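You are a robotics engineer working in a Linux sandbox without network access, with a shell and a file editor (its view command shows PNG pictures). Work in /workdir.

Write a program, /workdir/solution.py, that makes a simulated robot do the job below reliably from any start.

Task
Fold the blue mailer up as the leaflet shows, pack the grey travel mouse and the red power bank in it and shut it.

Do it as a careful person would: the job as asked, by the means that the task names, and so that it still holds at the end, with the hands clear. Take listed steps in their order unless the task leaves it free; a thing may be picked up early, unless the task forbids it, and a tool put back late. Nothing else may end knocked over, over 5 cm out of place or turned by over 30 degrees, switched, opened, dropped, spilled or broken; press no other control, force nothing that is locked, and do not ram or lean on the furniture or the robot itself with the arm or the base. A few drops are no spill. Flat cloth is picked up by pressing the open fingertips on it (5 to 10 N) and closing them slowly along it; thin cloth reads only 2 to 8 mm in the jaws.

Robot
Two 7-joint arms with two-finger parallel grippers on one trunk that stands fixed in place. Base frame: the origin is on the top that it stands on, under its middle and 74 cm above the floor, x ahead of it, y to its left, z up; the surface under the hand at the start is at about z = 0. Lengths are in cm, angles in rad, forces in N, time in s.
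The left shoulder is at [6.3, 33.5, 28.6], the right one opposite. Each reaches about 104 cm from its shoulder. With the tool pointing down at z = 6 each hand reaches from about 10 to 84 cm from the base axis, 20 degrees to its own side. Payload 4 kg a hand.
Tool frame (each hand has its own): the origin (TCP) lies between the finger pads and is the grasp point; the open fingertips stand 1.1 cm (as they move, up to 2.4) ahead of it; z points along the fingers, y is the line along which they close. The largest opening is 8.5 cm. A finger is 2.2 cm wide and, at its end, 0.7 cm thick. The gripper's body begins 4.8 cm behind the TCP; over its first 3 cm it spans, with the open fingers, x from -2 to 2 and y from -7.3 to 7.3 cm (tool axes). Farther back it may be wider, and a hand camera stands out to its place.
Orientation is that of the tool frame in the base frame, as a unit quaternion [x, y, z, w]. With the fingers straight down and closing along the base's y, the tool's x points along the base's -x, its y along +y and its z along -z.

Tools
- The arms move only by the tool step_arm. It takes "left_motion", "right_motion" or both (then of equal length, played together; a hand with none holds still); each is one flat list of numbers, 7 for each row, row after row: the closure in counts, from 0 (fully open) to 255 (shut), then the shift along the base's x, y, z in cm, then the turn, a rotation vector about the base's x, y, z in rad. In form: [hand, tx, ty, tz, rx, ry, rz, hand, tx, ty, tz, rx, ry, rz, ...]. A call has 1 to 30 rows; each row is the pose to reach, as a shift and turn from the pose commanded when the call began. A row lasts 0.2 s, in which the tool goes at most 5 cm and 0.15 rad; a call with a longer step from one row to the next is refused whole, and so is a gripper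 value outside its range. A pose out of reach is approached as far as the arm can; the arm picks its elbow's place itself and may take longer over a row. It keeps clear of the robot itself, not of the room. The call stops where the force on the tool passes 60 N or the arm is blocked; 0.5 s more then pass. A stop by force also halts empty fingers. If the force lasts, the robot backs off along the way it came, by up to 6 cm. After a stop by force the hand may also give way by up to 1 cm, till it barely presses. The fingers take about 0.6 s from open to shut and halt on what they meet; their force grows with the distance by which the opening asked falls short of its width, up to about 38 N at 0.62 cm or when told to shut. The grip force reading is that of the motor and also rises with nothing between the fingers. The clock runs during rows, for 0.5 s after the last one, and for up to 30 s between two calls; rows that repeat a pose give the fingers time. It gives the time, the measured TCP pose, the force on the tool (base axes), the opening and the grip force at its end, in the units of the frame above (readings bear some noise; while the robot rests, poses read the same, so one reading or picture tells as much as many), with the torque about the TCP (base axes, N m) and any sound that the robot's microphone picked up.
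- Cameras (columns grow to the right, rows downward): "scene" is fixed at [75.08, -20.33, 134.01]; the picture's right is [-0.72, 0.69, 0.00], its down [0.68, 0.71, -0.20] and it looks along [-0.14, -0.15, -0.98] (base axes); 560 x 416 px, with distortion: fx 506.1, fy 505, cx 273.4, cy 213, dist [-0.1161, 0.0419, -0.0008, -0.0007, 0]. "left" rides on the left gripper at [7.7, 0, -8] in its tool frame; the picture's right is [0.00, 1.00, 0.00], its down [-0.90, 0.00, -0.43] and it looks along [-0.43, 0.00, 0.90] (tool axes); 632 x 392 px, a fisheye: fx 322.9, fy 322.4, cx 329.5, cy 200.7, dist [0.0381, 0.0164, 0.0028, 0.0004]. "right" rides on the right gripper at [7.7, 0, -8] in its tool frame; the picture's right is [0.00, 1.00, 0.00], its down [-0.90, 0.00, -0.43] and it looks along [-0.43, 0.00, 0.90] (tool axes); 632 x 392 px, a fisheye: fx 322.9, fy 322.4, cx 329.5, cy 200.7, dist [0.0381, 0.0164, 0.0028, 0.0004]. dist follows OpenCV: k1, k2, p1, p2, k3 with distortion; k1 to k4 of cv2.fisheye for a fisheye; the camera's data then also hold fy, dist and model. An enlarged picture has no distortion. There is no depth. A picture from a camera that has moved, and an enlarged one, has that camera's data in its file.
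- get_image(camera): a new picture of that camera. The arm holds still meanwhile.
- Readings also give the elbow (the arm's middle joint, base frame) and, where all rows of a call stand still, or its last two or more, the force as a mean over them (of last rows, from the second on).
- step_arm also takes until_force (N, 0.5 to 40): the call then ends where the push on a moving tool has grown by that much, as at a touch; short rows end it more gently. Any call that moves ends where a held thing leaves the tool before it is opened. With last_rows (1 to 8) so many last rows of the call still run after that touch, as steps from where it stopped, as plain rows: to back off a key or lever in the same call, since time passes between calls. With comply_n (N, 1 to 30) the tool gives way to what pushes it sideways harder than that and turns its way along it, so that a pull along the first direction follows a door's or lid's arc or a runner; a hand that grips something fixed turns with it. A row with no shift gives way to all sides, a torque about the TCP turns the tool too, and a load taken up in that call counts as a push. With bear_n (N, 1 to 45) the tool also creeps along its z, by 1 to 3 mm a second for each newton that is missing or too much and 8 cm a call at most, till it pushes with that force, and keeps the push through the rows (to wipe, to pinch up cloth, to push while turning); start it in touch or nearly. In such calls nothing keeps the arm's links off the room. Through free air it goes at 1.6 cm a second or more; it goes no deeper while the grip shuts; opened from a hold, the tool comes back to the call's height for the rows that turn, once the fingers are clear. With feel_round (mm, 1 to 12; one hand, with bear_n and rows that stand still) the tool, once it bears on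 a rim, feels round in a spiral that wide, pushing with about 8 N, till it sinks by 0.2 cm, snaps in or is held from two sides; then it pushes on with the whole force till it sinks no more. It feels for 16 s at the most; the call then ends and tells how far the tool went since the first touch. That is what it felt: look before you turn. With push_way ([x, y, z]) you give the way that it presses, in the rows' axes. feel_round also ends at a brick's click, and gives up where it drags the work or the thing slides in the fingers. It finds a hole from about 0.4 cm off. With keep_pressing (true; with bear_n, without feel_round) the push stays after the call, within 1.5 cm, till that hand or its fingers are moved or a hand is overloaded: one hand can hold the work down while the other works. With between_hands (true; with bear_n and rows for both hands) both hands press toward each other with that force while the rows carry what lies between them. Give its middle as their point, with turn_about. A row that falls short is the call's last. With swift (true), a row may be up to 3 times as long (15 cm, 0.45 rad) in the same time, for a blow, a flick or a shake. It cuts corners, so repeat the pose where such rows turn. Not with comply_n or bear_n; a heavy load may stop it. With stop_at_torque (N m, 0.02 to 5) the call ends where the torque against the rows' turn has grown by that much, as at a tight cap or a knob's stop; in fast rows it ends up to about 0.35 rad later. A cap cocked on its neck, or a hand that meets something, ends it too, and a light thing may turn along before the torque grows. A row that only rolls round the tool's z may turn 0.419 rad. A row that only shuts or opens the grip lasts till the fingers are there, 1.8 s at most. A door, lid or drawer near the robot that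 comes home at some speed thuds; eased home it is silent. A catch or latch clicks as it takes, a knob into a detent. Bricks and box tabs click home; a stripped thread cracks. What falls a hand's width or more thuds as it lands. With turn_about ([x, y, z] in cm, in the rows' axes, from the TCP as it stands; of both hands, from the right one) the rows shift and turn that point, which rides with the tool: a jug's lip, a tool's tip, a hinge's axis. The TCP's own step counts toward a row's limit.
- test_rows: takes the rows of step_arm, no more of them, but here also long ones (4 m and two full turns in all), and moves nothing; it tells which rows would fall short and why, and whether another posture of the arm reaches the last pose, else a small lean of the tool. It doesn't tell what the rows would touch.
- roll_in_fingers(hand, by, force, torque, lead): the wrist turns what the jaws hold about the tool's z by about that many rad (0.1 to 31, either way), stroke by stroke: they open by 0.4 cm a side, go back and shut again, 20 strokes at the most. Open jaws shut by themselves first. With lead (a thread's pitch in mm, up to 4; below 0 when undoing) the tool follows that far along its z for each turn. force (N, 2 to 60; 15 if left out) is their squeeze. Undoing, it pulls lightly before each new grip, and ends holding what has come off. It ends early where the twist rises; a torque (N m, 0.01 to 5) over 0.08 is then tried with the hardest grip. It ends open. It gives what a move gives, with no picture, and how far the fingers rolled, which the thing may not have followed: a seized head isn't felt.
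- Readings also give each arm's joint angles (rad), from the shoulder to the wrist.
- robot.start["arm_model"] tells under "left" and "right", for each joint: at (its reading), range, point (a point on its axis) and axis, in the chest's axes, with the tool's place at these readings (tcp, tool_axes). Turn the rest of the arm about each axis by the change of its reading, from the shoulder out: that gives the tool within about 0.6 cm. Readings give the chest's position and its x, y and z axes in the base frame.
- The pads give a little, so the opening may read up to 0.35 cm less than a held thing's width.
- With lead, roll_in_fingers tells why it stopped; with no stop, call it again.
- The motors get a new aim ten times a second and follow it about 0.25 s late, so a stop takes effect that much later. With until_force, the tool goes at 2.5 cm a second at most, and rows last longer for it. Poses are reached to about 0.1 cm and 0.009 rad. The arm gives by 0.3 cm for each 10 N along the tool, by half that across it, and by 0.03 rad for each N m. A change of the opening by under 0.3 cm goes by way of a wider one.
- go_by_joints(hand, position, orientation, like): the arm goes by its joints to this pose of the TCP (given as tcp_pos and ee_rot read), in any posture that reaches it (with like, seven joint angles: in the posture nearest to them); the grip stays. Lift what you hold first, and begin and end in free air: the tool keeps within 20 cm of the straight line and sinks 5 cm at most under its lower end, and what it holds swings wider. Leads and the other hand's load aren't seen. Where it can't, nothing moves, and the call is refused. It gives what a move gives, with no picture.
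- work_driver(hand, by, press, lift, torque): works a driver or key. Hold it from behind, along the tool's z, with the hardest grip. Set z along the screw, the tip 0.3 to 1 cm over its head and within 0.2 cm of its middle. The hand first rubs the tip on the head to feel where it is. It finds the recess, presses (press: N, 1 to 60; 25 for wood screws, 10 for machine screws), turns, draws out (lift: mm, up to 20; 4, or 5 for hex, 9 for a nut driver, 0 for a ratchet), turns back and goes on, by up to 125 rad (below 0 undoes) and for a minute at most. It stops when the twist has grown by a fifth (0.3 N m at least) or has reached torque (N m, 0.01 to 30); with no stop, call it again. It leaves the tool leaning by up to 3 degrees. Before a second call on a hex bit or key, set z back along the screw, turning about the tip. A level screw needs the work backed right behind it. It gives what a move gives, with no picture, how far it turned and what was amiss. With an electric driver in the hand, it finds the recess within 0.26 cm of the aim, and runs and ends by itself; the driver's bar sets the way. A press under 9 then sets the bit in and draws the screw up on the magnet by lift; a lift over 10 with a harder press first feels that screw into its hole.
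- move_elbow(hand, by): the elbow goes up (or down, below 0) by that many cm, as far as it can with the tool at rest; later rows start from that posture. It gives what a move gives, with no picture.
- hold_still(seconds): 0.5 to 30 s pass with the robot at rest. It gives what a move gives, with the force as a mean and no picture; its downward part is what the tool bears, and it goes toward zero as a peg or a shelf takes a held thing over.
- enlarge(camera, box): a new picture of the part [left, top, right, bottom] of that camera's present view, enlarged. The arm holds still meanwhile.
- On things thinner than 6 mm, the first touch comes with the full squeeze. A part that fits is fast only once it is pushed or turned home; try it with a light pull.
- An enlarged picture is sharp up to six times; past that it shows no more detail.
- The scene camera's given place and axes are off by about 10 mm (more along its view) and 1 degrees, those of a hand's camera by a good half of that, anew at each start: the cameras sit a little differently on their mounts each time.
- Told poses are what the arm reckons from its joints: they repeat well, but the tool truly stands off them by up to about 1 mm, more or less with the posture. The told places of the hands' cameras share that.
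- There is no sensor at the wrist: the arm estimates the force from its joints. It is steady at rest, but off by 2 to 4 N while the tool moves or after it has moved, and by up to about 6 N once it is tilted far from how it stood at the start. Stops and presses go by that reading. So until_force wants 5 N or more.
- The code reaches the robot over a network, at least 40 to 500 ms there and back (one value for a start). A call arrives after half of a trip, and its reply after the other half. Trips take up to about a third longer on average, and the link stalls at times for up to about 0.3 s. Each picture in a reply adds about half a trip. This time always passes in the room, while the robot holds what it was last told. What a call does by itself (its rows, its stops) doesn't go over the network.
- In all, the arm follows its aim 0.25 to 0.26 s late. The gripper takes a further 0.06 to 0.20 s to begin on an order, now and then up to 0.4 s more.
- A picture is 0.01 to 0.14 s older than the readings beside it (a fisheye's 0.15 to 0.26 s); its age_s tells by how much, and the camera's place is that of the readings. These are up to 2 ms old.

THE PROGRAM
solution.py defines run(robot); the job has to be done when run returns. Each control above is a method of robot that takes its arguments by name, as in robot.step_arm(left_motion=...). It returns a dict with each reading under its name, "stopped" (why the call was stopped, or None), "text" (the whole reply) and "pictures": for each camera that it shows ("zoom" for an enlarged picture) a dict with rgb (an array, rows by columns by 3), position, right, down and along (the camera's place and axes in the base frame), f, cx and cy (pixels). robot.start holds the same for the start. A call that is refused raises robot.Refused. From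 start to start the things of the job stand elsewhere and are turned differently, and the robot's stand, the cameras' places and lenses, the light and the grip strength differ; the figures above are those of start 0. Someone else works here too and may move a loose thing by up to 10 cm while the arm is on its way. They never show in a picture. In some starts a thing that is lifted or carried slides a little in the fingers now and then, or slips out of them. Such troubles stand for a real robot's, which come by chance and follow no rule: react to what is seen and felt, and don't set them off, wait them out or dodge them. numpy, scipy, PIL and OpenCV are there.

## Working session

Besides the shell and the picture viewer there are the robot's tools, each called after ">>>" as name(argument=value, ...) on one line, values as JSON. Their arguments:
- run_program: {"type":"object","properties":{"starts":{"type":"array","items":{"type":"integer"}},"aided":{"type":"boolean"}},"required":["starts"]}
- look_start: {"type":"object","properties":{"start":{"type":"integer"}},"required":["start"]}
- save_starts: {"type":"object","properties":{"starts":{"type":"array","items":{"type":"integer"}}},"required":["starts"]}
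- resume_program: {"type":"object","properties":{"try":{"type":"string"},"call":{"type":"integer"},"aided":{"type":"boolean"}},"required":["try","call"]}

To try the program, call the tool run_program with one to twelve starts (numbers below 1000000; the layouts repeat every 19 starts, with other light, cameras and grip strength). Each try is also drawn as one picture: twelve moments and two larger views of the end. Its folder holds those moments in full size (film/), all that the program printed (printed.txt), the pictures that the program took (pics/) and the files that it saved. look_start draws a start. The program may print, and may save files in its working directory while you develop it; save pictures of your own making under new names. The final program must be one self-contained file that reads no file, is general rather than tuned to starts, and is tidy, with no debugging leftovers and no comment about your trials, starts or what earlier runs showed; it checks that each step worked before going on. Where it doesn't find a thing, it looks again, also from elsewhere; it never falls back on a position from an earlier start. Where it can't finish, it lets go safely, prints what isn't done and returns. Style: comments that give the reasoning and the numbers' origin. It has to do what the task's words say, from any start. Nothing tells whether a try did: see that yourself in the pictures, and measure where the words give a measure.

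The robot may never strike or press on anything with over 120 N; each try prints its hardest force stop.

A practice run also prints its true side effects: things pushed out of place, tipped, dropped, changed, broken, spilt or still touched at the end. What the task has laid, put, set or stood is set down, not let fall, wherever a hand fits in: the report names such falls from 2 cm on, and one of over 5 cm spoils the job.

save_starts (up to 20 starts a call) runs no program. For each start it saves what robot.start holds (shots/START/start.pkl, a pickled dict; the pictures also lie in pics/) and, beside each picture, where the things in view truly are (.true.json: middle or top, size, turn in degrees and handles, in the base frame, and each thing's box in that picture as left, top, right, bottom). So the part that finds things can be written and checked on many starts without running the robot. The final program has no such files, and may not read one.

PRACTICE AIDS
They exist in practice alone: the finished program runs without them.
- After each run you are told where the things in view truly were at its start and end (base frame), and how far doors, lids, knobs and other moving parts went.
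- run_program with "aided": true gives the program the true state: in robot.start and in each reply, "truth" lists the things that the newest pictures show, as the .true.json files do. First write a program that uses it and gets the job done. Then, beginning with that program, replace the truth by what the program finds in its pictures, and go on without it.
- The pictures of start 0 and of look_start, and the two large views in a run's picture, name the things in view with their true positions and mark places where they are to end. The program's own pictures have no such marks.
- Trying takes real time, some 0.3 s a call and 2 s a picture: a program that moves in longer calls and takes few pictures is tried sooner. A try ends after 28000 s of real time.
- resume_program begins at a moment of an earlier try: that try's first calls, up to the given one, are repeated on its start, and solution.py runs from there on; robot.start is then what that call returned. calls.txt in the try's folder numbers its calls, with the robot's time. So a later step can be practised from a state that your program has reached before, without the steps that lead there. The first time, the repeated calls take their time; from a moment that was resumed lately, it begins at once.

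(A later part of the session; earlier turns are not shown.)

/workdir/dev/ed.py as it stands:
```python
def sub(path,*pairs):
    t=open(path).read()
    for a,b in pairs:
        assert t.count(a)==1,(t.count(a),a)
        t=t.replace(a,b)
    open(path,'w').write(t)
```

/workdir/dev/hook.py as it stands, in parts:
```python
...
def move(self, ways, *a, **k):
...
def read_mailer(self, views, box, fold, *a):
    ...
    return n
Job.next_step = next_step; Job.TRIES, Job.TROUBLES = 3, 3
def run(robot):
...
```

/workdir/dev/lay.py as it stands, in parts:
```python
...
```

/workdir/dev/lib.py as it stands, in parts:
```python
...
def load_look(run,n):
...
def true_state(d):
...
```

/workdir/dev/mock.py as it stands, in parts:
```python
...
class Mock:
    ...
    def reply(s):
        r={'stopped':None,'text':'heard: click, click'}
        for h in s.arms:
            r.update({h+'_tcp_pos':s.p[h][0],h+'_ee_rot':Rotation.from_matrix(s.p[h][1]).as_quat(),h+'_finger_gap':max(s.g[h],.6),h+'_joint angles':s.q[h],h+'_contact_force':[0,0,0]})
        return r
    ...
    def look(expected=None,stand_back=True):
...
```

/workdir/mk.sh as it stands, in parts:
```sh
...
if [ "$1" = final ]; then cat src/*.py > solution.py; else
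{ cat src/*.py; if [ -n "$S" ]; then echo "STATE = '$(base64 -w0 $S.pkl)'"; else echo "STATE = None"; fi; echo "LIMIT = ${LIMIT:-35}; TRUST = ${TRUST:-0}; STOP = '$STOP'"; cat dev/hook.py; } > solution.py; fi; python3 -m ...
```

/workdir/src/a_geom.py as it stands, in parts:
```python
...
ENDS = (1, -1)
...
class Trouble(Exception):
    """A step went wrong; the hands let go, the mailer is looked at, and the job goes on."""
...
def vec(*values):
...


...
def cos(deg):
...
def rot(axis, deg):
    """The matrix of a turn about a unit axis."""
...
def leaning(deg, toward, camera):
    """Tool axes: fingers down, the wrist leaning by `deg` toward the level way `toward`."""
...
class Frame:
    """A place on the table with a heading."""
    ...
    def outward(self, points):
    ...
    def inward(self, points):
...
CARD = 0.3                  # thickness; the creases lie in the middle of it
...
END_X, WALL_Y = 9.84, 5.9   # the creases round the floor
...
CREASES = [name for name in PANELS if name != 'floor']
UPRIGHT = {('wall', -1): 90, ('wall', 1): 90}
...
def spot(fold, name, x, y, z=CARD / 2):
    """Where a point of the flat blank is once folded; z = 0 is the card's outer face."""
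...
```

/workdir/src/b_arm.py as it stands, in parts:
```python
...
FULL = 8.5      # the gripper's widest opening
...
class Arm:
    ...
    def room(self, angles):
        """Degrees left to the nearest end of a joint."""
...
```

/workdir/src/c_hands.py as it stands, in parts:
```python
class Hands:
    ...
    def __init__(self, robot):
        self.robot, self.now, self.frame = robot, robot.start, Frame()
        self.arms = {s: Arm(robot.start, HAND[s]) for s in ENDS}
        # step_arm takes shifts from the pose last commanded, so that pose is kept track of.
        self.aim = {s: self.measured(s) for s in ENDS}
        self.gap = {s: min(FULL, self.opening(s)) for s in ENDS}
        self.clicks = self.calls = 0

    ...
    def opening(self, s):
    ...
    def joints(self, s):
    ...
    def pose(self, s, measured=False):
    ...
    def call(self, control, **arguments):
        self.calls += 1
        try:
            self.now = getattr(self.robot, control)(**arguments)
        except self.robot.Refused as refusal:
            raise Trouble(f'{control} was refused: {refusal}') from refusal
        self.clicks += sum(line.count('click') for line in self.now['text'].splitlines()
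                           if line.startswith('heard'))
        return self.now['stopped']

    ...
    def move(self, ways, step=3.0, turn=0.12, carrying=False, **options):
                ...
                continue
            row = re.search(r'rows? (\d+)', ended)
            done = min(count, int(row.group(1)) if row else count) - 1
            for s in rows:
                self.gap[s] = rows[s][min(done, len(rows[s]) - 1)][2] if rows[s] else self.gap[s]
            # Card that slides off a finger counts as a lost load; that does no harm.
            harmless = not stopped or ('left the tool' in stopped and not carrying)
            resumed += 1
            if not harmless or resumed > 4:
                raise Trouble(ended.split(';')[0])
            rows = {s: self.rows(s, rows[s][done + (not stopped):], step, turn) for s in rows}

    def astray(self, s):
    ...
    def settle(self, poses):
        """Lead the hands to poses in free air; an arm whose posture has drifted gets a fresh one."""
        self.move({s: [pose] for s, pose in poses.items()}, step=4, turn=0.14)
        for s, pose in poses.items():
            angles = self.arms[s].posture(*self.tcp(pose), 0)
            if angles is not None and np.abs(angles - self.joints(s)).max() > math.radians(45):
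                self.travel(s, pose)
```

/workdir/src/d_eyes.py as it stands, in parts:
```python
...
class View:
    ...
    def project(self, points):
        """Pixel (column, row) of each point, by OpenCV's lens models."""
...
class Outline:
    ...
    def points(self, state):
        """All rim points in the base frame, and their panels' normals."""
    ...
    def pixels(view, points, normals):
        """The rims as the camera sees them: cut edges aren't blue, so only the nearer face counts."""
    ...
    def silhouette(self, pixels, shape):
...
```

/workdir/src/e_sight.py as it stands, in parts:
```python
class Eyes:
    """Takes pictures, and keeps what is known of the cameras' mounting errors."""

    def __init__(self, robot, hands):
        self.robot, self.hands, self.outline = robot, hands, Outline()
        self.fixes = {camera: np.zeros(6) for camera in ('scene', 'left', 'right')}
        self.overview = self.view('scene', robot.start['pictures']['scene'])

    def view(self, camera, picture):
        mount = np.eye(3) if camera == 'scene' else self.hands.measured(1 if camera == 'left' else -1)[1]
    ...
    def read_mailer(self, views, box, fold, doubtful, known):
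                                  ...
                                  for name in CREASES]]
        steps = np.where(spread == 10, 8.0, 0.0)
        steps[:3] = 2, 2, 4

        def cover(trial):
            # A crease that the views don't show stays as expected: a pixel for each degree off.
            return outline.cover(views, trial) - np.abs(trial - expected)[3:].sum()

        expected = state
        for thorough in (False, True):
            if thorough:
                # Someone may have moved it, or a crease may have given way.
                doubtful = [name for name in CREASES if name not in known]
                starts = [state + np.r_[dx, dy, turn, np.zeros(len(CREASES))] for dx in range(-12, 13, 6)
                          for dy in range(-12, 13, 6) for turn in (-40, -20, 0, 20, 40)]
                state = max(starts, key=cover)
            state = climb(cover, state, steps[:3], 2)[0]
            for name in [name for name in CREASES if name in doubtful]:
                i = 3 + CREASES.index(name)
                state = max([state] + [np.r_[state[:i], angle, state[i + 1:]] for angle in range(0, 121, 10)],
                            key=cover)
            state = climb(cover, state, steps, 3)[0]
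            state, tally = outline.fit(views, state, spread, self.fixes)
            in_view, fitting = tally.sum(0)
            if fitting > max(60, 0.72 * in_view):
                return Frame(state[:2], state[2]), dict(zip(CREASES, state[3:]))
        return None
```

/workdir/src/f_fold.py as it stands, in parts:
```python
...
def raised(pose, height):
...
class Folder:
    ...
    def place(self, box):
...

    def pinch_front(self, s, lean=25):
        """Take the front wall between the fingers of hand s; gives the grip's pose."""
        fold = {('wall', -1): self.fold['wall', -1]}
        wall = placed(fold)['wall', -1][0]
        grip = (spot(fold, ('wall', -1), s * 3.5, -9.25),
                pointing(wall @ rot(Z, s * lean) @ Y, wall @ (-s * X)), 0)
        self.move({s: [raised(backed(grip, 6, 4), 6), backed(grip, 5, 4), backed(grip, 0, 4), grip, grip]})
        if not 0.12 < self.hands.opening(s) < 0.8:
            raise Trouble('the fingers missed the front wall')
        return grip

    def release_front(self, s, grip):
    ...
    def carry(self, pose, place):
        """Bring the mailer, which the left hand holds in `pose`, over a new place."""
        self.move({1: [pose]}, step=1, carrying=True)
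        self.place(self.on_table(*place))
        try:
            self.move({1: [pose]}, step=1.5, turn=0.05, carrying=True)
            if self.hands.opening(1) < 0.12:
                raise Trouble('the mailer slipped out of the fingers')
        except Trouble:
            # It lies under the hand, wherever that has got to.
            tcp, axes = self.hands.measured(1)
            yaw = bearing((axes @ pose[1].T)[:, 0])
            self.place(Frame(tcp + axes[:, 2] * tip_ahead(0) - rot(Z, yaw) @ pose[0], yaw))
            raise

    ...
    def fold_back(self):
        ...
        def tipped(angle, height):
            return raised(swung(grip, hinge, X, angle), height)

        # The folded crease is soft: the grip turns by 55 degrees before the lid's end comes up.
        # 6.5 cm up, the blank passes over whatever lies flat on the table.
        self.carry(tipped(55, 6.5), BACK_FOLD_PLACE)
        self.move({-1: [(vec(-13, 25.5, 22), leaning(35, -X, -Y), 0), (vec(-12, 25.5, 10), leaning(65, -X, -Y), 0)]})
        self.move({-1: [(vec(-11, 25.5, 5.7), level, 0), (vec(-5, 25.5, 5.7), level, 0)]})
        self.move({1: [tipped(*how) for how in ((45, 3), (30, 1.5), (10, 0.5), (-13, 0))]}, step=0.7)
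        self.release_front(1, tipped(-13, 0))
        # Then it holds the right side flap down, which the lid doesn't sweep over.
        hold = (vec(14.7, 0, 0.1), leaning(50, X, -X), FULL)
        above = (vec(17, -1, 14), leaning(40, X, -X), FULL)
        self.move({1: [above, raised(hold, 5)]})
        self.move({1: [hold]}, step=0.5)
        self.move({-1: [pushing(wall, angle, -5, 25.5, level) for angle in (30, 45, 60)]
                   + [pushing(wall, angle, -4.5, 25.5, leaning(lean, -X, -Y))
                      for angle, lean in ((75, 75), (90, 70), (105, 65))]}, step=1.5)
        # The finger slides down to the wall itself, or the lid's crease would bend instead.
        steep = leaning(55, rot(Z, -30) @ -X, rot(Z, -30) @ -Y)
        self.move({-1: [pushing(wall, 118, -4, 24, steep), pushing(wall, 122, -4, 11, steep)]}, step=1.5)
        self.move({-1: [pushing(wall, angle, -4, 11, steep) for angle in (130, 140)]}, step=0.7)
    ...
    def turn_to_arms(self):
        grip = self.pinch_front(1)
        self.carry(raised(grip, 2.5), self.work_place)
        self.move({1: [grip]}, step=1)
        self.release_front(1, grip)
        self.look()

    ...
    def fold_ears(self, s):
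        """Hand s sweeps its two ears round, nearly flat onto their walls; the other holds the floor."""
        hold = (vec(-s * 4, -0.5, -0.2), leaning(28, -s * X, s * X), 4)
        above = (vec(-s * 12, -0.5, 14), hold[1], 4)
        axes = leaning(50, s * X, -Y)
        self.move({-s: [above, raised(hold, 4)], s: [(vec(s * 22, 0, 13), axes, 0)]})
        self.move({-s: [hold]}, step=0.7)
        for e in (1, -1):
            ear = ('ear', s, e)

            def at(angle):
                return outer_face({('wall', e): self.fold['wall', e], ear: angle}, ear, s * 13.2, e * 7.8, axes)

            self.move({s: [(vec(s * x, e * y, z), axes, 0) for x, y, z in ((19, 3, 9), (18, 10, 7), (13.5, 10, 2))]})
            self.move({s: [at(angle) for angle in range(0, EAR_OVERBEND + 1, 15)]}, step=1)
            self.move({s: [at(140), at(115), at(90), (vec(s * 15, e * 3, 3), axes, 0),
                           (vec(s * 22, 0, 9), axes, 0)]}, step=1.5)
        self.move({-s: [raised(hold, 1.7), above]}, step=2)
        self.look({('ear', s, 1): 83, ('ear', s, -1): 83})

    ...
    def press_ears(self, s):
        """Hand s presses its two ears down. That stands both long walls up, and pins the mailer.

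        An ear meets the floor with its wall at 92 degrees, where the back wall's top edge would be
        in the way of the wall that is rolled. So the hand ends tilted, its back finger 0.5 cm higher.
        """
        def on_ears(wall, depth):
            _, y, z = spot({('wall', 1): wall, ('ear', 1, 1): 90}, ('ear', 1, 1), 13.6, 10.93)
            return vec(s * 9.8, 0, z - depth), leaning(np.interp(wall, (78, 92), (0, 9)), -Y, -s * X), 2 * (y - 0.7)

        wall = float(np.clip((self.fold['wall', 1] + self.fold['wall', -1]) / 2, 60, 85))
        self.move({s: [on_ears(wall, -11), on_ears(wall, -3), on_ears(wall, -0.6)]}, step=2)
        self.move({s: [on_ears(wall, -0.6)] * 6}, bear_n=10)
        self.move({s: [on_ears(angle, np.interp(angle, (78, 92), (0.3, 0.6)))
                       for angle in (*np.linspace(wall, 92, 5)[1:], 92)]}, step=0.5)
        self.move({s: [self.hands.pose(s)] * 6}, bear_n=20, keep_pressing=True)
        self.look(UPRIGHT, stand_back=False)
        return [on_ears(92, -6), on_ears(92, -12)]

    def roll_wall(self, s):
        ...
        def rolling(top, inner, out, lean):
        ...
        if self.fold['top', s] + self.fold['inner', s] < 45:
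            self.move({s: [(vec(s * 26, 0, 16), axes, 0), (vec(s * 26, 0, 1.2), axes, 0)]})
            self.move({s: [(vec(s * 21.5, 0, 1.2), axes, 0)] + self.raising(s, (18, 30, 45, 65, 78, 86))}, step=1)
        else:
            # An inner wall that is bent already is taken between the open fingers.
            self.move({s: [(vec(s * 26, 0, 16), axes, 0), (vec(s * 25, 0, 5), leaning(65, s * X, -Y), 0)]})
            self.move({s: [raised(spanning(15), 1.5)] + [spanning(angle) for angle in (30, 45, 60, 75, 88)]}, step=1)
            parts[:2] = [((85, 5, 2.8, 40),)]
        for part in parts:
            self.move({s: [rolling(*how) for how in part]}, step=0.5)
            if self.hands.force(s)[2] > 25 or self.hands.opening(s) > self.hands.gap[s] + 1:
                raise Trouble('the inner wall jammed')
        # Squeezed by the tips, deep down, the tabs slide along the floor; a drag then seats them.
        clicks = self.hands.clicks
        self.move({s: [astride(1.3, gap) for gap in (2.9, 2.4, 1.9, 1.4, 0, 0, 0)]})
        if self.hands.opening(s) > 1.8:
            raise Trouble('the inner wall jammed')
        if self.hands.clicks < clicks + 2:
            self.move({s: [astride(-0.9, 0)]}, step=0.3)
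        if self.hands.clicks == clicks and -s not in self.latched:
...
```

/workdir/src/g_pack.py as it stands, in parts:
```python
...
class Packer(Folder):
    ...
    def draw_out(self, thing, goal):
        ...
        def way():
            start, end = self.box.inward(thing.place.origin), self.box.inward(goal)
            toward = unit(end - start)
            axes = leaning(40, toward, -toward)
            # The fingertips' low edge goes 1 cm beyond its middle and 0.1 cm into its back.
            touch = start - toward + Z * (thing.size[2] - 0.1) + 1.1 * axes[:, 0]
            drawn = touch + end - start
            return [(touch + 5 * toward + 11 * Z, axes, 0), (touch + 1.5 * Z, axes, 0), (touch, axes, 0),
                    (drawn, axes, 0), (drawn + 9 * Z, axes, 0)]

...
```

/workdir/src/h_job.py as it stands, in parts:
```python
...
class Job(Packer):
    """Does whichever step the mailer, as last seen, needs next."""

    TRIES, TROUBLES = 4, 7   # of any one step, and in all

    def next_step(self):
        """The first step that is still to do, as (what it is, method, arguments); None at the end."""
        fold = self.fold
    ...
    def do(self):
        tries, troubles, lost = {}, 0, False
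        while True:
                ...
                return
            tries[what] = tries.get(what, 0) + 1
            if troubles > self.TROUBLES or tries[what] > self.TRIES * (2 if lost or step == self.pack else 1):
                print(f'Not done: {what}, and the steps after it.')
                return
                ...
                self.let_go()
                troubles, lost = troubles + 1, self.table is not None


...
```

View /workdir/pics/s.png

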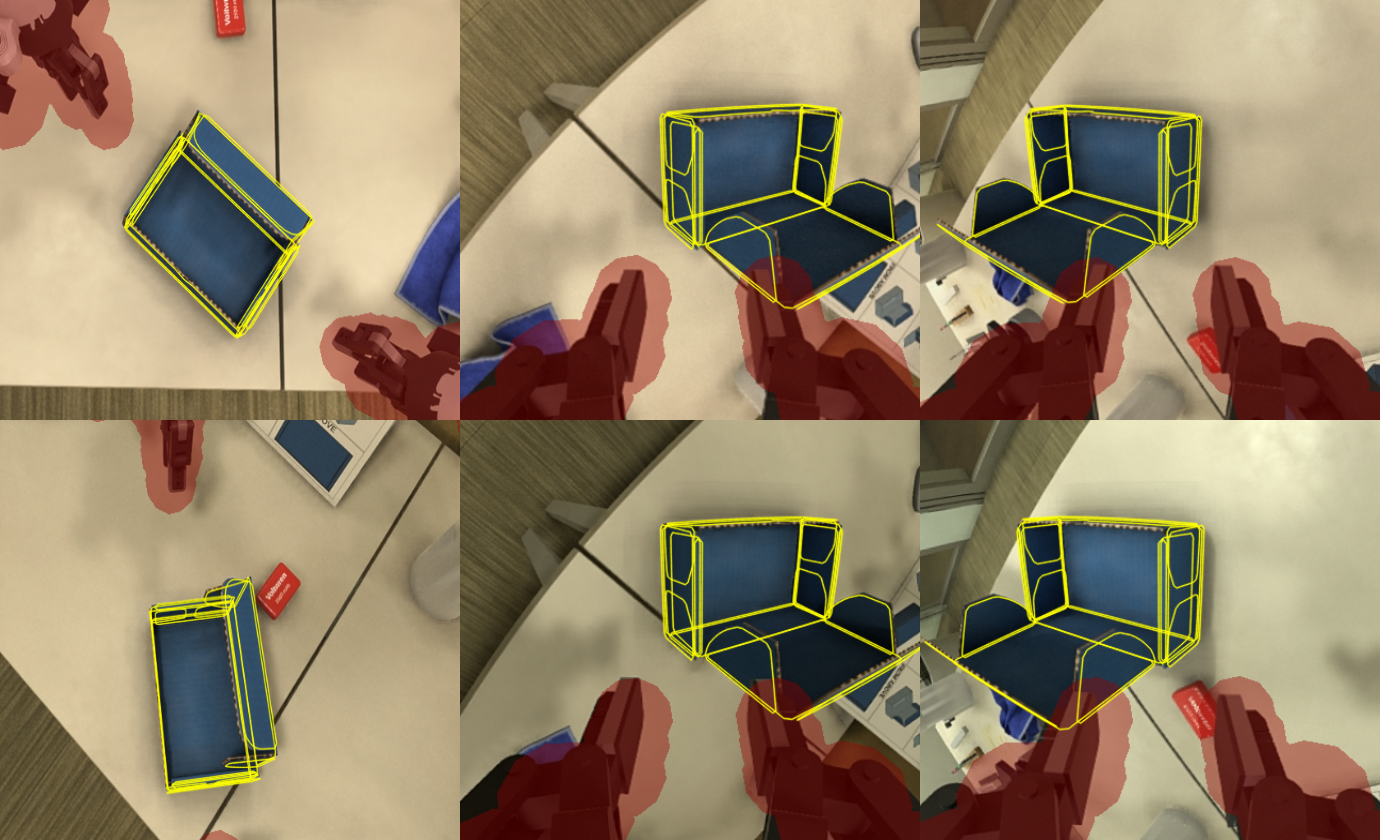

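```bash
cd /workdir; cat > /tmp/a.py <<'E'
import sys; sys.path.insert(0,'/workdir/dev')
from lib import *
rows=[]
for run,n in (('057_start0',247),('057_start15',253)):
    d,vs,e=load_look(run,n); st=true_state(d); r=[]
    for v in vs:
        im=(np.clip(v.rgb[...,::-1]/255,0,1)**.45*255).astype(np.uint8); im[v.blue>0]=im[v.blue>0]*.5+np.array([0,120,0])
        r.append(cv2.resize(im[:, 100 if v.camera!='scene' else 0: 532 if v.camera!='scene' else None],(460,420)))
    rows.append(np.hstack(r))
    v=vs[2]
    for k,x,y in ((('wing',1),11,18),('lid',0,20),('tuck',0,26),(('wall',-1),0,-9)):
        p=v.project(Frame(st[:2],st[2]).outward(spot(dict(zip(CREASES,st[3:])),k,x,y))).astype(int); print(k,v.rgb[min(391,p[1]),p[0]].round(),v.table_light)
cv2.imwrite('/workdir/pics/s.png',np.vstack(rows))
E
python3 /tmp/a.py
```

```text
('wing', 1) [18. 31. 53.] 200.51136779785156
lid [28. 41. 62.] 200.51136779785156
tuck [ 68.  89. 143.] 200.51136779785156
('wall', -1) [40. 57. 82.] 200.51136779785156
('wing', 1) [21. 36. 62.] 196.79595947265625
lid [27. 41. 63.] 196.79595947265625
tuck [163. 155. 145.] 196.79595947265625
('wall', -1) [64. 74. 90.] 196.79595947265625
```

View /workdir/pics/s.png

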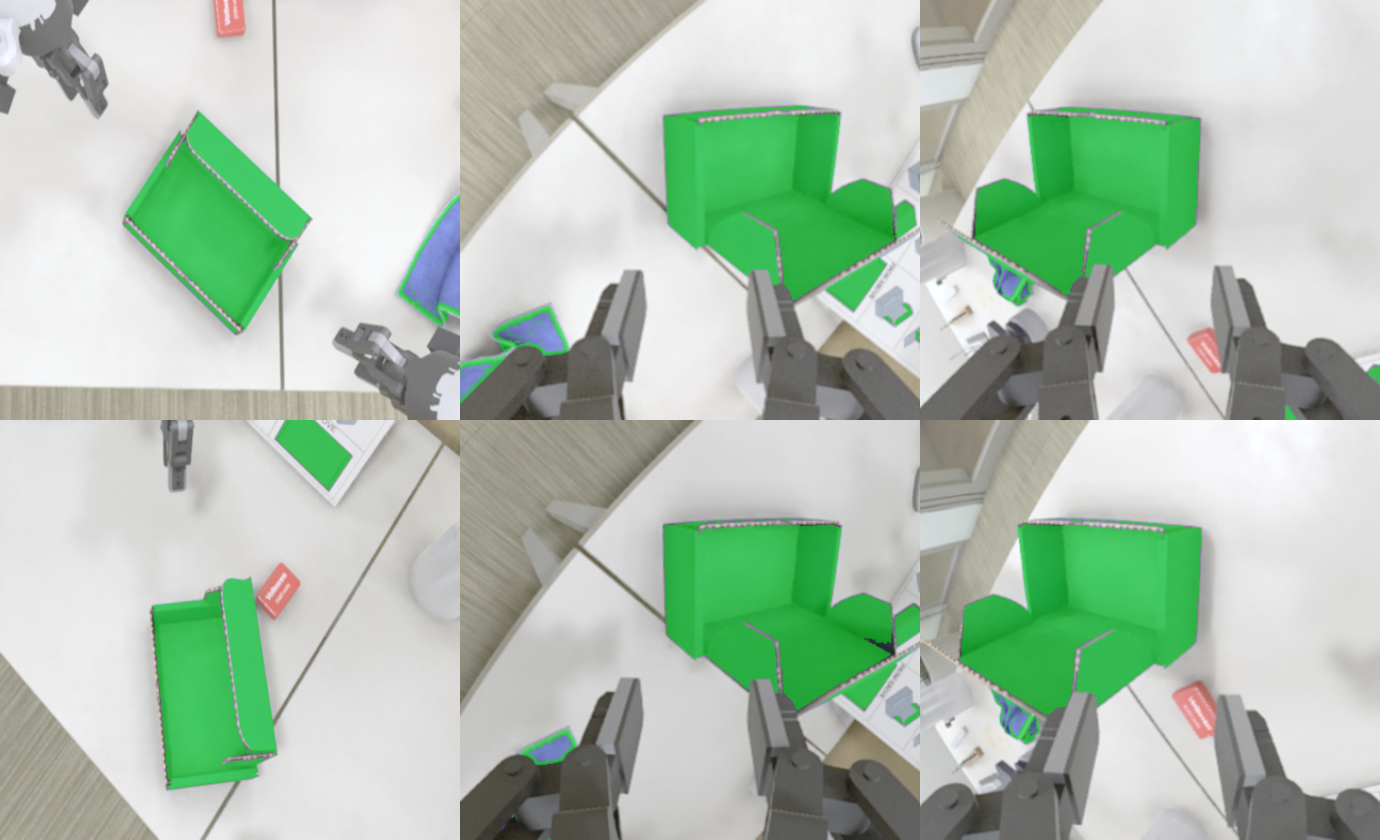

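```bash
cd /workdir; cat > dev/t6.py <<'E'
from lib import *
import os
from multiprocessing import Pool
cv2.setNumThreads(1)
def one(f):
    run=f.split('/')[-2]; n=int(f[-7:-4]); d,vs,e=load_look(run,n); T=true_state(d); rec=[]
    _fit=e.outline.fit
    def fit(*a,**k):
        r=_fit(*a,**k); rec.append(r); return r
    e.outline.fit=fit
    e.read_mailer(vs,d['box'],d['fold'],*d['args']); out=''
    for st,t in rec:
        sh=e.outline.points(st); ins=tot=0
        for v in vs:
            m=(e.outline.silhouette(e.outline.pixels(v,*sh),v.blue.shape)>0)&(v.open>.5); ins+=(v.blue[m]>0).sum(); tot+=m.sum()
        er=np.abs(st-T)
        out+=' | fit %.2f in %.2f err %.1f %.1f a%.0f'%(t[:,1].sum()/t[:,0].sum(),ins/max(1,tot),np.hypot(*er[:2]),er[2],er[3:].max())
    t=rec[0][1]
    return run[4:],n,out,t[:,1].sum()/t[:,0].sum()
if __name__=='__main__':
    fs=sorted(f for a in sys.argv[1:] for f in glob.glob('/workdir/runs/%s/look_*.pkl'%a))
    for r in Pool(2).map(one,fs):
        if r[3]<.8: print(*r[:3])
E
cd dev; OMP_NUM_THREADS=1 timeout 500 python3 t6.py 057_start0 057_start15 057_start4 057_start17
```

```text
start0 53  | fit 0.76 in 0.98 err 0.2 0.1 a18
start0 62  | fit 0.71 in 0.99 err 0.3 0.1 a17 | fit 0.71 in 0.99 err 0.3 0.1 a16
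start0 66  | fit 0.71 in 0.99 err 0.3 0.0 a17 | fit 0.70 in 0.99 err 0.3 0.0 a16
start0 70  | fit 0.70 in 0.99 err 0.3 0.1 a15 | fit 0.84 in 0.98 err 0.3 0.0 a12
start0 143  | fit 0.26 in 0.82 err 8.0 13.0 a77 | fit 0.31 in 0.82 err 8.0 12.7 a79
start0 152  | fit 0.59 in 0.97 err 0.4 0.1 a57 | fit 0.82 in 0.97 err 0.4 0.3 a54
start0 225  | fit 0.75 in 0.92 err 0.4 0.5 a9
start0 236  | fit 0.77 in 0.92 err 0.4 0.1 a10
start0 247  | fit 0.61 in 0.91 err 0.4 0.1 a6 | fit 0.71 in 0.91 err 0.5 0.1 a5
start0 251  | fit 0.66 in 0.90 err 0.4 0.2 a4 | fit 0.66 in 0.90 err 0.4 0.2 a5
start0 255  | fit 0.68 in 0.90 err 0.4 0.1 a4 | fit 0.67 in 0.90 err 0.4 0.2 a4
start0 259  | fit 0.67 in 0.91 err 0.4 0.0 a6 | fit 0.70 in 0.90 err 0.4 0.1 a10
start0 263  | fit 0.66 in 0.90 err 0.4 0.1 a4 | fit 0.66 in 0.90 err 0.4 0.1 a5
start0 267  | fit 0.67 in 0.90 err 0.4 0.2 a4 | fit 0.68 in 0.90 err 0.4 0.2 a4
start0 271  | fit 0.72 in 0.91 err 0.4 0.2 a10
start0 324  | fit 0.71 in 0.82 err 0.4 0.0 a10 | fit 0.70 in 0.82 err 0.5 0.0 a10
start0 328  | fit 0.66 in 0.81 err 0.4 0.1 a4 | fit 0.66 in 0.81 err 0.4 0.0 a4
start0 332  | fit 0.67 in 0.81 err 0.4 0.2 a4 | fit 0.68 in 0.81 err 0.4 0.2 a4
start0 336  | fit 0.70 in 0.82 err 0.5 0.1 a5 | fit 0.71 in 0.82 err 0.5 0.1 a10
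start0 340  | fit 0.67 in 0.82 err 0.4 0.1 a4 | fit 0.66 in 0.82 err 0.4 0.1 a4
start0 344  | fit 0.67 in 0.80 err 0.4 0.2 a4 | fit 0.67 in 0.80 err 0.4 0.2 a4
start15 53  | fit 0.74 in 0.98 err 0.1 0.9 a22
start15 62  | fit 0.75 in 0.98 err 0.1 0.4 a20
start15 76  | fit 0.70 in 0.98 err 0.0 0.9 a27 | fit 0.90 in 0.98 err 0.0 0.9 a7
start15 138  | fit 0.19 in 0.79 err 5.3 5.7 a141 | fit 0.26 in 0.78 err 5.5 1.9 a143
start15 175  | fit 0.70 in 0.95 err 0.3 0.1 a29 | fit 0.74 in 0.96 err 0.5 0.7 a27
start15 195  | fit 0.76 in 0.96 err 0.3 0.9 a18
start15 212  | fit 0.75 in 0.96 err 0.2 0.5 a10
start15 223  | fit 0.66 in 0.93 err 0.4 0.7 a4 | fit 0.72 in 0.93 err 0.4 0.7 a4
start15 238  | fit 0.61 in 0.92 err 0.4 0.8 a11 | fit 0.62 in 0.92 err 0.4 0.8 a10
start15 242  | fit 0.77 in 0.92 err 0.4 0.8 a9
start15 253  | fit 0.64 in 0.91 err 0.4 0.4 a9 | fit 0.62 in 0.91 err 0.4 0.4 a10
start15 257  | fit 0.73 in 0.91 err 0.4 0.4 a8
start15 288  | fit 0.60 in 0.83 err 0.4 0.3 a10 | fit 0.60 in 0.83 err 0.4 0.3 a11
start15 292  | fit 0.73 in 0.83 err 0.4 0.3 a10
start15 302  | fit 0.62 in 0.83 err 0.4 0.4 a10 | fit 0.64 in 0.83 err 0.4 0.3 a11
start15 306  | fit 0.75 in 0.83 err 0.4 0.2 a10
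start15 315  | fit 0.80 in 0.83 err 0.4 1.1 a6
start15 326  | fit 0.74 in 0.83 err 0.4 0.2 a8
start17 136  | fit 0.40 in 0.81 err 10.6 13.5 a86 | fit 0.38 in 0.81 err 10.7 13.6 a86
start17 144  | fit 0.75 in 0.97 err 0.3 1.2 a34
start17 187  | fit 0.35 in 0.81 err 10.9 15.1 a89 | fit 0.35 in 0.82 err 9.5 15.2 a93
start17 195  | fit 0.72 in 0.96 err 0.6 0.9 a51
start17 239  | fit 0.49 in 0.79 err 8.9 6.3 a95 | fit 0.46 in 0.79 err 8.8 6.9 a113
start17 247  | fit 0.74 in 0.97 err 0.5 0.4 a93
start4 134  | fit 0.77 in 0.95 err 0.3 0.9 a67
start4 155  | fit 0.72 in 0.97 err 0.3 0.6 a56 | fit 0.86 in 0.97 err 0.3 0.5 a54
start4 166  | fit 0.77 in 0.95 err 0.1 0.1 a67
start4 180  | fit 0.75 in 0.94 err 0.1 0.2 a54
start4 198  | fit 0.76 in 0.95 err 0.1 0.1 a54
```

```bash
cd /workdir; sed -n '/packing the grey/,$p' runs/057_start15/log.txt | grep -v "^LOOK\|settle\|crease_wing\|hold_end" | cut -c1-150 | head -50; sed -n '/packing the grey/,$p' runs/057_start0/log.txt | grep -v "^LOOK\|settle" | cut -c1-120 | sed -n '3,9p;12,16p'
```

```text
STEP call 257 t545 elbow -24: packing the grey travel mouse
FIND 260 grey travel mouse 0.1s 59.2,-65.3 y93 true 59.5,-65.3,1.1 y92 t0
  261 lead:1  M0.2,-0.3,0.2 y+0 t0 |R -21.5,-3.3,26.2 F-1,-2,-0 g0.0 s10 r22
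FIND 264 grey travel mouse 0.1s 59.4,-65.3 y89 true 59.5,-65.3,1.1 y92 t0
  265 lead:1  M0.2,-0.3,0.2 y+0 t0 |R -45.7,-13.4,4.2 F2,-0,-1 g0.0 s6 r51
  266 lead:1  M0.2,-0.3,0.2 y+0 t0 |R -45.6,-13.4,2.7 F2,1,-0 g0.0 s7 r51
  267 lead:1  M0.2,-0.3,0.2 y+0 t0 |R -33.6,-11.0,2.9 F1,0,2 g0.0 s7 r41
  268 lead:1  M0.2,-0.3,0.2 y+0 t0 |R -33.6,-11.0,11.8 F1,1,-2 g0.0 s3 r43
STEP call 268 t565 elbow -11: packing the grey travel mouse
FIND 271 grey travel mouse 0.3s 56.7,-54.2 y90 true 56.9,-54.1,1.1 y93 t0
  272 lead:1  M0.2,-0.3,0.2 y+0 t0 |R -33.6,-11.0,11.7 F2,1,-0 g7.8 s2 r43
FIND 275 grey travel mouse 0.1s 56.5,-54.2 y94 true 56.9,-54.1,1.1 y93 t0
  276 lead:1  M0.2,-0.3,0.2 y+0 t0 |R -32.7,-10.2,3.9 F-2,-2,-2 g7.8 s0 r28
  277 lead:1  M0.2,-0.3,0.2 y+0 t0 |R -32.7,-10.3,0.9 F-1,-2,0 g5.4 s0 r30
  278 lead:1  M0.2,-0.3,0.2 y+0 t0 |R -21.0,-5.5,3.0 F-2,-3,-2 g5.4 s-1 r40
  279 lead:1  M0.2,-0.3,0.2 y+0 t0 |R -2.3,0.3,2.3 F-0,-3,-1 g5.4 s-3 r50
  280 lead:1  M0.2,-0.3,0.2 y+0 t0 |R -2.3,0.3,1.2 F-1,-2,0 g5.4 s-3 r51
  281 lead:1  M0.2,-0.3,0.2 y+0 t0 |R -2.3,-0.7,4.8 F-2,-3,-1 g6.2 s-3 r46
  282 lead:1  M0.2,-0.3,0.2 y+0 t0 |R 2.6,0.5,1.2 F-1,-2,-2 g0.0 s-4 r50
  283 lead:1  M0.2,-0.3,0.2 y+0 t0 |R -0.0,-0.7,4.5 F-2,-3,-0 g0.0 s-3 r45
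  284 lead:1  M0.2,-0.3,0.2 y+0 t0 |R -12.1,-8.0,18.0 F-0,-1,-0 g0.0 s-2 r18
STEP call 292 t601 elbow -17: packing the grey travel mouse
FIND 295 grey travel mouse 0.2s 45.8,-26.4 y88 true 45.8,-26.5,1.4 y91 t0
STEP call 295 t601 elbow 0: packing the red power bank
FIND 298 red power bank 0.1s 32.1,-33.3 y133 true 31.9,-33.5,0.9 y-48 t0
STEP call 306 t610 elbow -17: turning the mailer to the arms
  307 pinch_front:6 fw=89 M0.6,0.1,0.2 y+0 t0 |L 3.5,-5.9,3.5 F1,-2,-0 g0.3 s9 r70
  308 carry:2  M0.6,0.0,2.6 y+0 t1 |L 3.5,-5.9,6.0 F2,0,-1 g0.3 s9 r70
  309 carry:5  M0.5,-0.0,2.6 y-1 t1 |L 3.4,-5.9,6.0 F1,0,-1 g0.3 s7 r56
  310 turn_to_arms:3  M0.5,-0.0,0.2 y-1 t0 |L 3.5,-5.9,3.5 F2,0,-0 g0.3 s8 r56
  311 release_front:1 rlw=78 M0.7,0.1,0.2 y+0 t0 |L 6.0,-5.9,14.8 F1,-0,-2 g4.0 s6 r56
STEP call 315 t628 elbow -17: creasing the lid wing at the left hand
STEP call 326 t657 elbow -12: packing the red power bank
FIND 329 red power bank 0.1s 32.1,-33.3 y131 true 31.9,-33.5,0.9 y-48 t0
  330 lead:1  M0.3,-0.3,0.2 y+0 t0 |R -18.7,-2.9,30.0 F-3,-2,2 g8.5 s-9 r17
  332 lead:1  M0.3,-0.3,0.2 y+0 t0 |R -7.8,21.8,10.0 F-1,-4,-0 g8.5 s-0 r25
FIND 334 red power bank 0.1s 31.7,-33.3 y129 true 31.9,-33.5,0.9 y-48 t0
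  335 lead:1  M0.3,-0.3,0.2 y+0 t0 |R -7.7,22.1,3.9 F-2,-3,-0 g8.5 s-1 r22
  336 lead:1  M0.3,-0.3,0.2 y+0 t0 |R -7.7,22.2,0.9 F-2,0,-2 g6.7 s-1 r22
  337 lead:1  M0.3,-0.3,0.2 y+0 t0 |R -21.0,-5.5,3.0 F-1,-1,-2 g6.7 s-2 r22
  338 lead:1  M0.3,-0.3,0.2 y+0 t0 |R 2.4,0.3,2.3 F-1,-3,-2 g6.7 s-5 r37
  339 lead:1  M0.3,-0.3,0.2 y+0 t0 |R 2.4,0.3,1.2 F-1,-2,-1 g6.7 s-5 r38
  340 lead:1  M0.3,-0.3,0.2 y+0 t0 |R 2.4,-0.7,4.8 F-1,-2,0 g7.4 s-4 r34
  341 lead:1  M0.3,-0.3,0.2 y+0 t0 |R -12.0,-8.0,18.0 F-2,-2,-2 g7.4 s-4 r-1
STEP call 345 t686 elbow -16: packing the red power bank
FIND 348 red power bank 0.1s 52.9,-20.9 y6 true 52.9,-20.7,1.2 y7 t0
STEP call 348 t686 elbow 0: turning the mailer to the arms
  275 lead:1  M0.3,-0.2,0.2 y-0 t0 |R -18.8,-3.0,22.0 F2,1,-0 g0.0 s12 r26
FIND 278 grey travel mouse 0.1s 66.9,-64.1 y147 true 66.7,-63.7,1.1 y-40 t0
  279 lead:1  M0.3,-0.2,0.2 y-0 t0 |R -45.4,-17.3,4.2 F3,3,2 g0.0 s6 r60
  280 lead:1  M0.3,-0.2,0.2 y-0 t0 |R -45.3,-17.5,3.1 F5,4,3 g0.0 s7 r60
  281 lead:1  M0.3,-0.2,0.2 y-0 t0 |R -33.5,-14.1,2.9 F1,2,0 g0.0 s10 r45
  282 lead:1  M0.3,-0.2,0.2 y-0 t0 |R -33.6,-14.0,11.9 F2,3,1 g0.0 s4 r47
STEP call 282 t558 elbow -8: packing the grey travel mouse
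FIND 289 grey travel mouse 0.2s 66.6,-63.4 y143 true 66.7,-63.4,1.1 y-40 t0
  290 lead:1  M0.3,-0.2,0.2 y-0 t0 |R -44.7,-17.1,4.3 F1,2,-0 g0.0 s3 r59
  291 lead:1  M0.3,-0.2,0.2 y-0 t0 |R -44.7,-17.2,2.8 F1,3,2 g0.0 s4 r59
  292 lead:1  M0.3,-0.2,0.2 y-0 t0 |R -33.5,-14.0,2.8 F0,2,0 g0.0 s7 r46
  293 lead:1  M0.3,-0.2,0.2 y-0 t0 |R -33.5,-13.9,11.8 F0,3,0 g0.0 s2 r48
```

```bash
cd /workdir; cat > /tmp/e1.py <<'E'
import sys; sys.path.insert(0,'/workdir/dev')
from ed import sub
sub('src/c_hands.py',
("        self.calls += 1\n",""),("self.clicks = self.calls = 0","self.clicks = 0"),
("resumed > 4","resumed > 5"),
("""            rows = {s: self.rows(s, rows[s][done + (not stopped):], step, turn) for s in rows}
""","""            # Rows that are out of reach come in stretches, so the next one is left out too.
            rows = {s: self.rows(s, rows[s][done:] if stopped else rows[s][done + 2:] or rows[s][done + 1:], step, turn)
                    for s in rows}
"""),
("""            if angles is not None and np.abs(angles - self.joints(s)).max() > math.radians(45):
""","""            if (angles is not None and self.arms[s].room(angles) > 3
                    and np.abs(angles - self.joints(s)).max() > math.radians(45)):
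"""))
sub('src/e_sight.py',
("""        expected = state
        for thorough in (False, True):
""","""        def best_of(names, choices):
            trials = np.tile(state, (len(choices) + 1, 1))
            trials[1:, [3 + CREASES.index(name) for name in names]] = choices
            return max(trials, key=cover)

        expected, best = state, (0.0, None)
        for thorough in (False, True):
"""),
("""            for name in [name for name in CREASES if name in doubtful]:
                i = 3 + CREASES.index(name)
                state = max([state] + [np.r_[state[:i], angle, state[i + 1:]] for angle in range(0, 121, 10)],
                            key=cover)
""","""            for s in [s for s in ENDS if ('top', s) in doubtful]:
                state = best_of([('outer', s), ('top', s), ('inner', s)], END_SHAPES)
            for name in [name for name in CREASES if name in doubtful]:
                state = best_of([name], [[angle] for angle in range(0, 121, 10)])
"""),
("""            if fitting > max(60, 0.72 * in_view):
                return Frame(state[:2], state[2]), dict(zip(CREASES, state[3:]))
        return None
""","""            share = fitting / max(in_view, 100)
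            if share > best[0] + 0.03:
                best = (share, state)
            if share > 0.8:
                break
        # Panels seen edge-on show no blue, so even the right shape may fit only two thirds of its rim.
        share, state = best
        return (Frame(state[:2], state[2]), dict(zip(CREASES, state[3:]))) if share > 0.55 else None
"""),
("class Eyes:\n","""# How a side flap may be left, as the angles of its outer wall, its top and its inner wall.
END_SHAPES = [(0, 0, 0), (38, 0, 0), (38, -15, 0), (50, 40, 0), (52, 40, 35), (55, 40, 65), (90, 80, 100)]


class Eyes:
"""))
sub('src/f_fold.py',
("""    def pinch_front(self, s, lean=25):
        \"\"\"Take the front wall between the fingers of hand s; gives the grip's pose.\"\"\"
        fold = {('wall', -1): self.fold['wall', -1]}
""","""    def pinch_front(self, s, lean=25):
        \"\"\"Take the front wall between the fingers of hand s; gives the grip's pose.\"\"\"
        # The arms don't reach a wall that leans far out; the jaws stand it up a little as they shut.
        fold = {('wall', -1): np.clip(70, self.fold['wall', -1], self.fold['wall', -1] + 10)}
"""),
("""        if not 0.12 < self.hands.opening(s) < 0.8:
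            raise Trouble('the fingers missed the front wall')
        return grip
""","""        self.check_card(s, 'the fingers missed the front wall')
        return grip

    def check_card(self, s, complaint):
        if not CARD - 0.18 < self.hands.opening(s) < CARD + 0.3:
            raise Trouble(complaint)
"""),
("""            if self.hands.opening(1) < 0.12:
                raise Trouble('the mailer slipped out of the fingers')
""","""            self.check_card(1, 'the mailer slipped out of the fingers')
"""),
("""(10, 0.5), (-13, 0))]}, step=0.7)
""","""(10, 0.5), (-13, 0))]},
                  step=0.7, carrying=True)
        self.check_card(1, 'the mailer slipped out of the fingers')
"""),
("""        hold = (vec(14.7, 0, 0.1), leaning(50, X, -X), FULL)
        above = (vec(17, -1, 14), leaning(40, X, -X), FULL)
""","""        hold = (vec(14.7, 1.3, 0.1), leaning(50, X, -X), 6)
        above = (vec(17, 0, 14), leaning(40, X, -X), 6)
"""),
("""        grip = self.pinch_front(1)
        self.carry(raised(grip, 2.5)""","""        # Leaning, the hand would brush a lid wing that is folded already.
        grip = self.pinch_front(1, lean=25 if self.fold['wing', 1] < 45 else 3)
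        self.carry(raised(grip, 2.5)"""),
("""            self.move({s: [(vec(s * x, e * y, z), axes, 0) for x, y, z in ((19, 3, 9), (18, 10, 7), (13.5, 10, 2))]})
""","""            # The fingertip comes down 3 cm outside the ear, however far its wall leans out.
            out = WALL_Y + 5.2 * cos(self.fold['wall', e]) + 3
            self.move({s: [(vec(s * x, e * y, z), axes, 0) for x, y, z in ((19, 3, 9), (18.5, out, 7), (13.5, out, 2))]})
"""),
("""        An ear meets the floor with its wall at 92 degrees, where the back wall's top edge would be
        in the way of the wall that is rolled. So the hand ends tilted, its back finger 0.5 cm higher.
""","""        An ear meets the floor with its wall at 92 degrees, where the back wall and the lid's wing are
        in the way of the wall that is rolled. The ears stick to the pads, so the back finger then
        leads its ear back again: 0.6 cm make 6 degrees.
"""),
("""        self.move({s: [self.hands.pose(s)] * 6}, bear_n=20, keep_pressing=True)
        self.look(UPRIGHT, stand_back=False)
        return [on_ears(92, -6), on_ears(92, -12)]
""","""        self.move({s: [self.hands.pose(s)] * 4}, bear_n=20)
        for _ in range(3):
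            tip, axes, gap = self.hands.pose(s)
            self.move({s: [(tip + vec(0, 0.3, 0.15), rot(X, 5) @ axes, gap + 0.6)] * 5}, bear_n=20, keep_pressing=True)
            self.look({('wall', -1): 89, ('wall', 1): 87}, stand_back=False)
            if self.fold['wall', 1] + self.fold['lid'] < 90:
                break
        return [raised(self.hands.pose(s), 6), on_ears(92, -12)]
"""),
("""        for part in parts:
            self.move({s: [rolling(*how) for how in part]}, step=0.5)
            if self.hands.force(s)[2] > 25 or self.hands.opening(s) > self.hands.gap[s] + 1:
""","""        self.fold.update({('outer', s): 50, ('top', s): 20, ('inner', s): 20})
        for part in parts:
            self.move({s: [rolling(*how) for how in part]}, step=0.5)
            # The creases take up to 6 N. More, and the mailer is about to be shoved away.
            force = self.hands.force(s)
            if s * force[0] > 8.5 or force[2] > 25 or self.hands.opening(s) > self.hands.gap[s] + 1:
"""),
)
sub('src/g_pack.py',
("""            axes = leaning(40, toward, -toward)
            # The fingertips' low edge goes 1 cm beyond its middle and 0.1 cm into its back.
            touch = start - toward + Z * (thing.size[2] - 0.1) + 1.1 * axes[:, 0]
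""","""            axes = leaning(50, toward, -toward)
            # The fingertips' low edge goes nearly halfway out to its rim, 0.35 cm lower than its crest.
            rim = self.box.inward(thing.place.outward(np.c_[thing.rim(), np.zeros(48)])) - start
            touch = start + 0.45 * (rim @ toward).min() * toward + Z * (thing.size[2] - 0.35) + 1.1 * axes[:, 0]
"""))
sub('src/h_job.py',
("TRIES, TROUBLES = 4, 7   # of any one step, and in all","TRIES, STEPS = 4, 42    # of any one step, and in all; the job takes about 20 if nothing goes wrong"),
("tries, troubles, lost = {}, 0, False","tries, lost = {}, False"),
("""            if troubles > self.TROUBLES or tries[what] > self.TRIES * (2 if lost or step == self.pack else 1):
""","""            recurring = step in (self.look, self.turn_to_arms, self.pack)
            if sum(tries.values()) > self.STEPS or tries[what] > self.TRIES * (2 if recurring else 1):
"""),
("troubles, lost = troubles + 1, self.table is not None","lost = self.table is not None"))
sub('dev/hook.py',("Job.TRIES, Job.TROUBLES = 3, 3","Job.TRIES, Job.STEPS = 3, 30"))
sub('dev/t6.py',("e.read_mailer(vs,d['box'],d['fold'],*d['args']); out=''","g=e.read_mailer(vs,d['box'],d['fold'],*d['args']); out=' '.join('%s %.0f/%.0f'%(k,g[1][k],T[3+i]) for i,k in enumerate(CREASES) if abs(g[1][k]-T[3+i])>12).replace(\"'\",'') if g else 'NONE'"),("    for st,t in rec:\n","    for st,t in rec[:0]:\n"),("if r[3]<.8: print(*r[:3])","if r[2]: print(*r[:3],'%.2f'%r[3])"))
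E
python3 /tmp/e1.py; cd dev; sed -i 's/max(s.g\[h\],.6)/max(s.g[h],.55)/' mock.py; OMP_NUM_THREADS=1 timeout 500 python3 t6.py 057_start0 057_start15 057_start4 057_start17 | grep -v "^start[0-9]* [0-9]* (ear, -\?1, -1) -\?[01]/-[0-9]* \((ear, -\?1, -1) -\?[01]/-[0-9]* \)\?[0-9.]*$"; cat mock2.py
```

```text
start0 62 (wall, -1) 89/72 (ear, -1, -1) 1/-12 0.71
start0 66 (wall, -1) 89/72 (ear, -1, -1) 1/-12 0.71
start0 143 NONE 0.26
start0 152 (ear, -1, -1) 91/78 0.78
start0 161 (ear, -1, -1) 91/78 (outer, -1) 15/38 (top, -1) 8/-9 (inner, -1) 24/-4 0.87
start0 174 (ear, -1, -1) 92/79 (inner, -1) 19/-1 0.91
start0 181 (ear, -1, -1) 92/79 (inner, -1) 11/-1 0.88
start15 62 (ear, -1, -1) 10/-7 0.75
start15 138 NONE 0.19
start15 146 (top, -1) -0/-16 0.89
start15 155 (outer, -1) 17/45 (top, -1) 20/-16 (inner, -1) 20/1 0.81
start15 168 (outer, -1) 24/47 (top, -1) 16/-16 (inner, -1) 15/1 0.83
start15 175 (ear, 1, -1) 100/83 0.70
start15 195 (ear, 1, -1) 100/82 0.76
start17 122 (outer, 1) 20/32 0.95
start17 136 NONE 0.40
start17 153 (outer, -1) 17/34 (top, -1) 3/-16 (inner, -1) 14/-2 0.89
start17 166 (top, -1) 3/-11 0.90
start17 173 (top, -1) 2/-11 0.89
start17 187 NONE 0.35
start17 204 (outer, -1) 13/39 (top, -1) 11/-19 (inner, -1) 20/-2 0.85
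start17 217 (top, -1) -1/-13 0.90
start17 224 (top, -1) -1/-13 0.95
start17 239 NONE 0.49
start17 247 (outer, -1) 8/37 (top, -1) 21/-19 (inner, -1) 14/-2 0.80
start4 134 (wall, -1) 73/91 (wall, 1) 76/91 (top, -1) 90/39 (inner, -1) 30/67 0.77
start4 148 (ear, -1, 1) 70/85 (outer, -1) 115/59 (top, -1) 0/31 (inner, -1) 0/55 0.82
start4 155 (inner, -1) -0/55 0.72
start4 166 (wall, -1) 75/89 (ear, -1, 1) 53/85 (top, -1) 10/37 0.77
start4 180 (top, -1) 0/31 (inner, -1) 80/55 0.75
start4 198 (top, -1) 70/31 (inner, -1) 10/55 0.76
start4 211 (outer, -1) 82/63 (top, -1) 0/31 (inner, -1) 0/55 0.81
start4 218 (outer, 1) 29/0 (outer, -1) 82/63 (top, -1) 0/31 (inner, -1) 0/55 0.86
import sys; sys.argv+=['x']*4
from mock import *
for k in range(19):
    st=pickle.load(open('/workdir/shots/%d/start.pkl'%k,'rb')); T=things(k); m=Mock(st); j=Job(m)
    j.table=Frame(vec(1,1,0)*32.2/2**.5,135); j.clearing=Frame(T['blue mailer']['centre'],T['blue mailer']['yaw']).outward((0,6.5,0)); j.place(j.on_table(*WORK_PLACE))
    for n in CREASES: j.fold[n]=90
    j.fold.update(lid=0,tuck=50)
    for t in (j.mouse,j.bank): t.place=t.first_place=Frame(T[t.name]['centre'],T[t.name]['yaw']+90*(t is j.bank))
    for s in ENDS: j.hands.travel(s,j.vantage(s))
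    j.look=lambda *a:j.hands.settle({s:j.vantage(s) for s in ENDS}); j.locate=lambda t:0; j.still_there=lambda *a:True; j.check_hold=lambda *a:0
    out=[]; pi=j.put_in; ra=j.rate; sc=[]
    def rate(*a): r=ra(*a); sc.append(r); return r
    def put(thing,q,lean,roll):
        out.append('q%d lean%d n%d'%(q,lean,sum(x[0]>0 for x in sc))); pi(thing,q,lean,roll)
    j.put_in=put; j.rate=rate; t0=time.time()
    for t in (j.mouse,j.mouse,j.bank):
        m.worst={}; sc.clear()
        try: j.pack(t)
        except Trouble as e: out.append(str(e))
        out.append(' '.join('[%s %.0f %s]'%(h[0],w[0],w[3]) for h,w in m.worst.items() if w[0]<8)+'|')
    print(k,*out,'%.0fs'%(time.time()-t0),flush=True)
```

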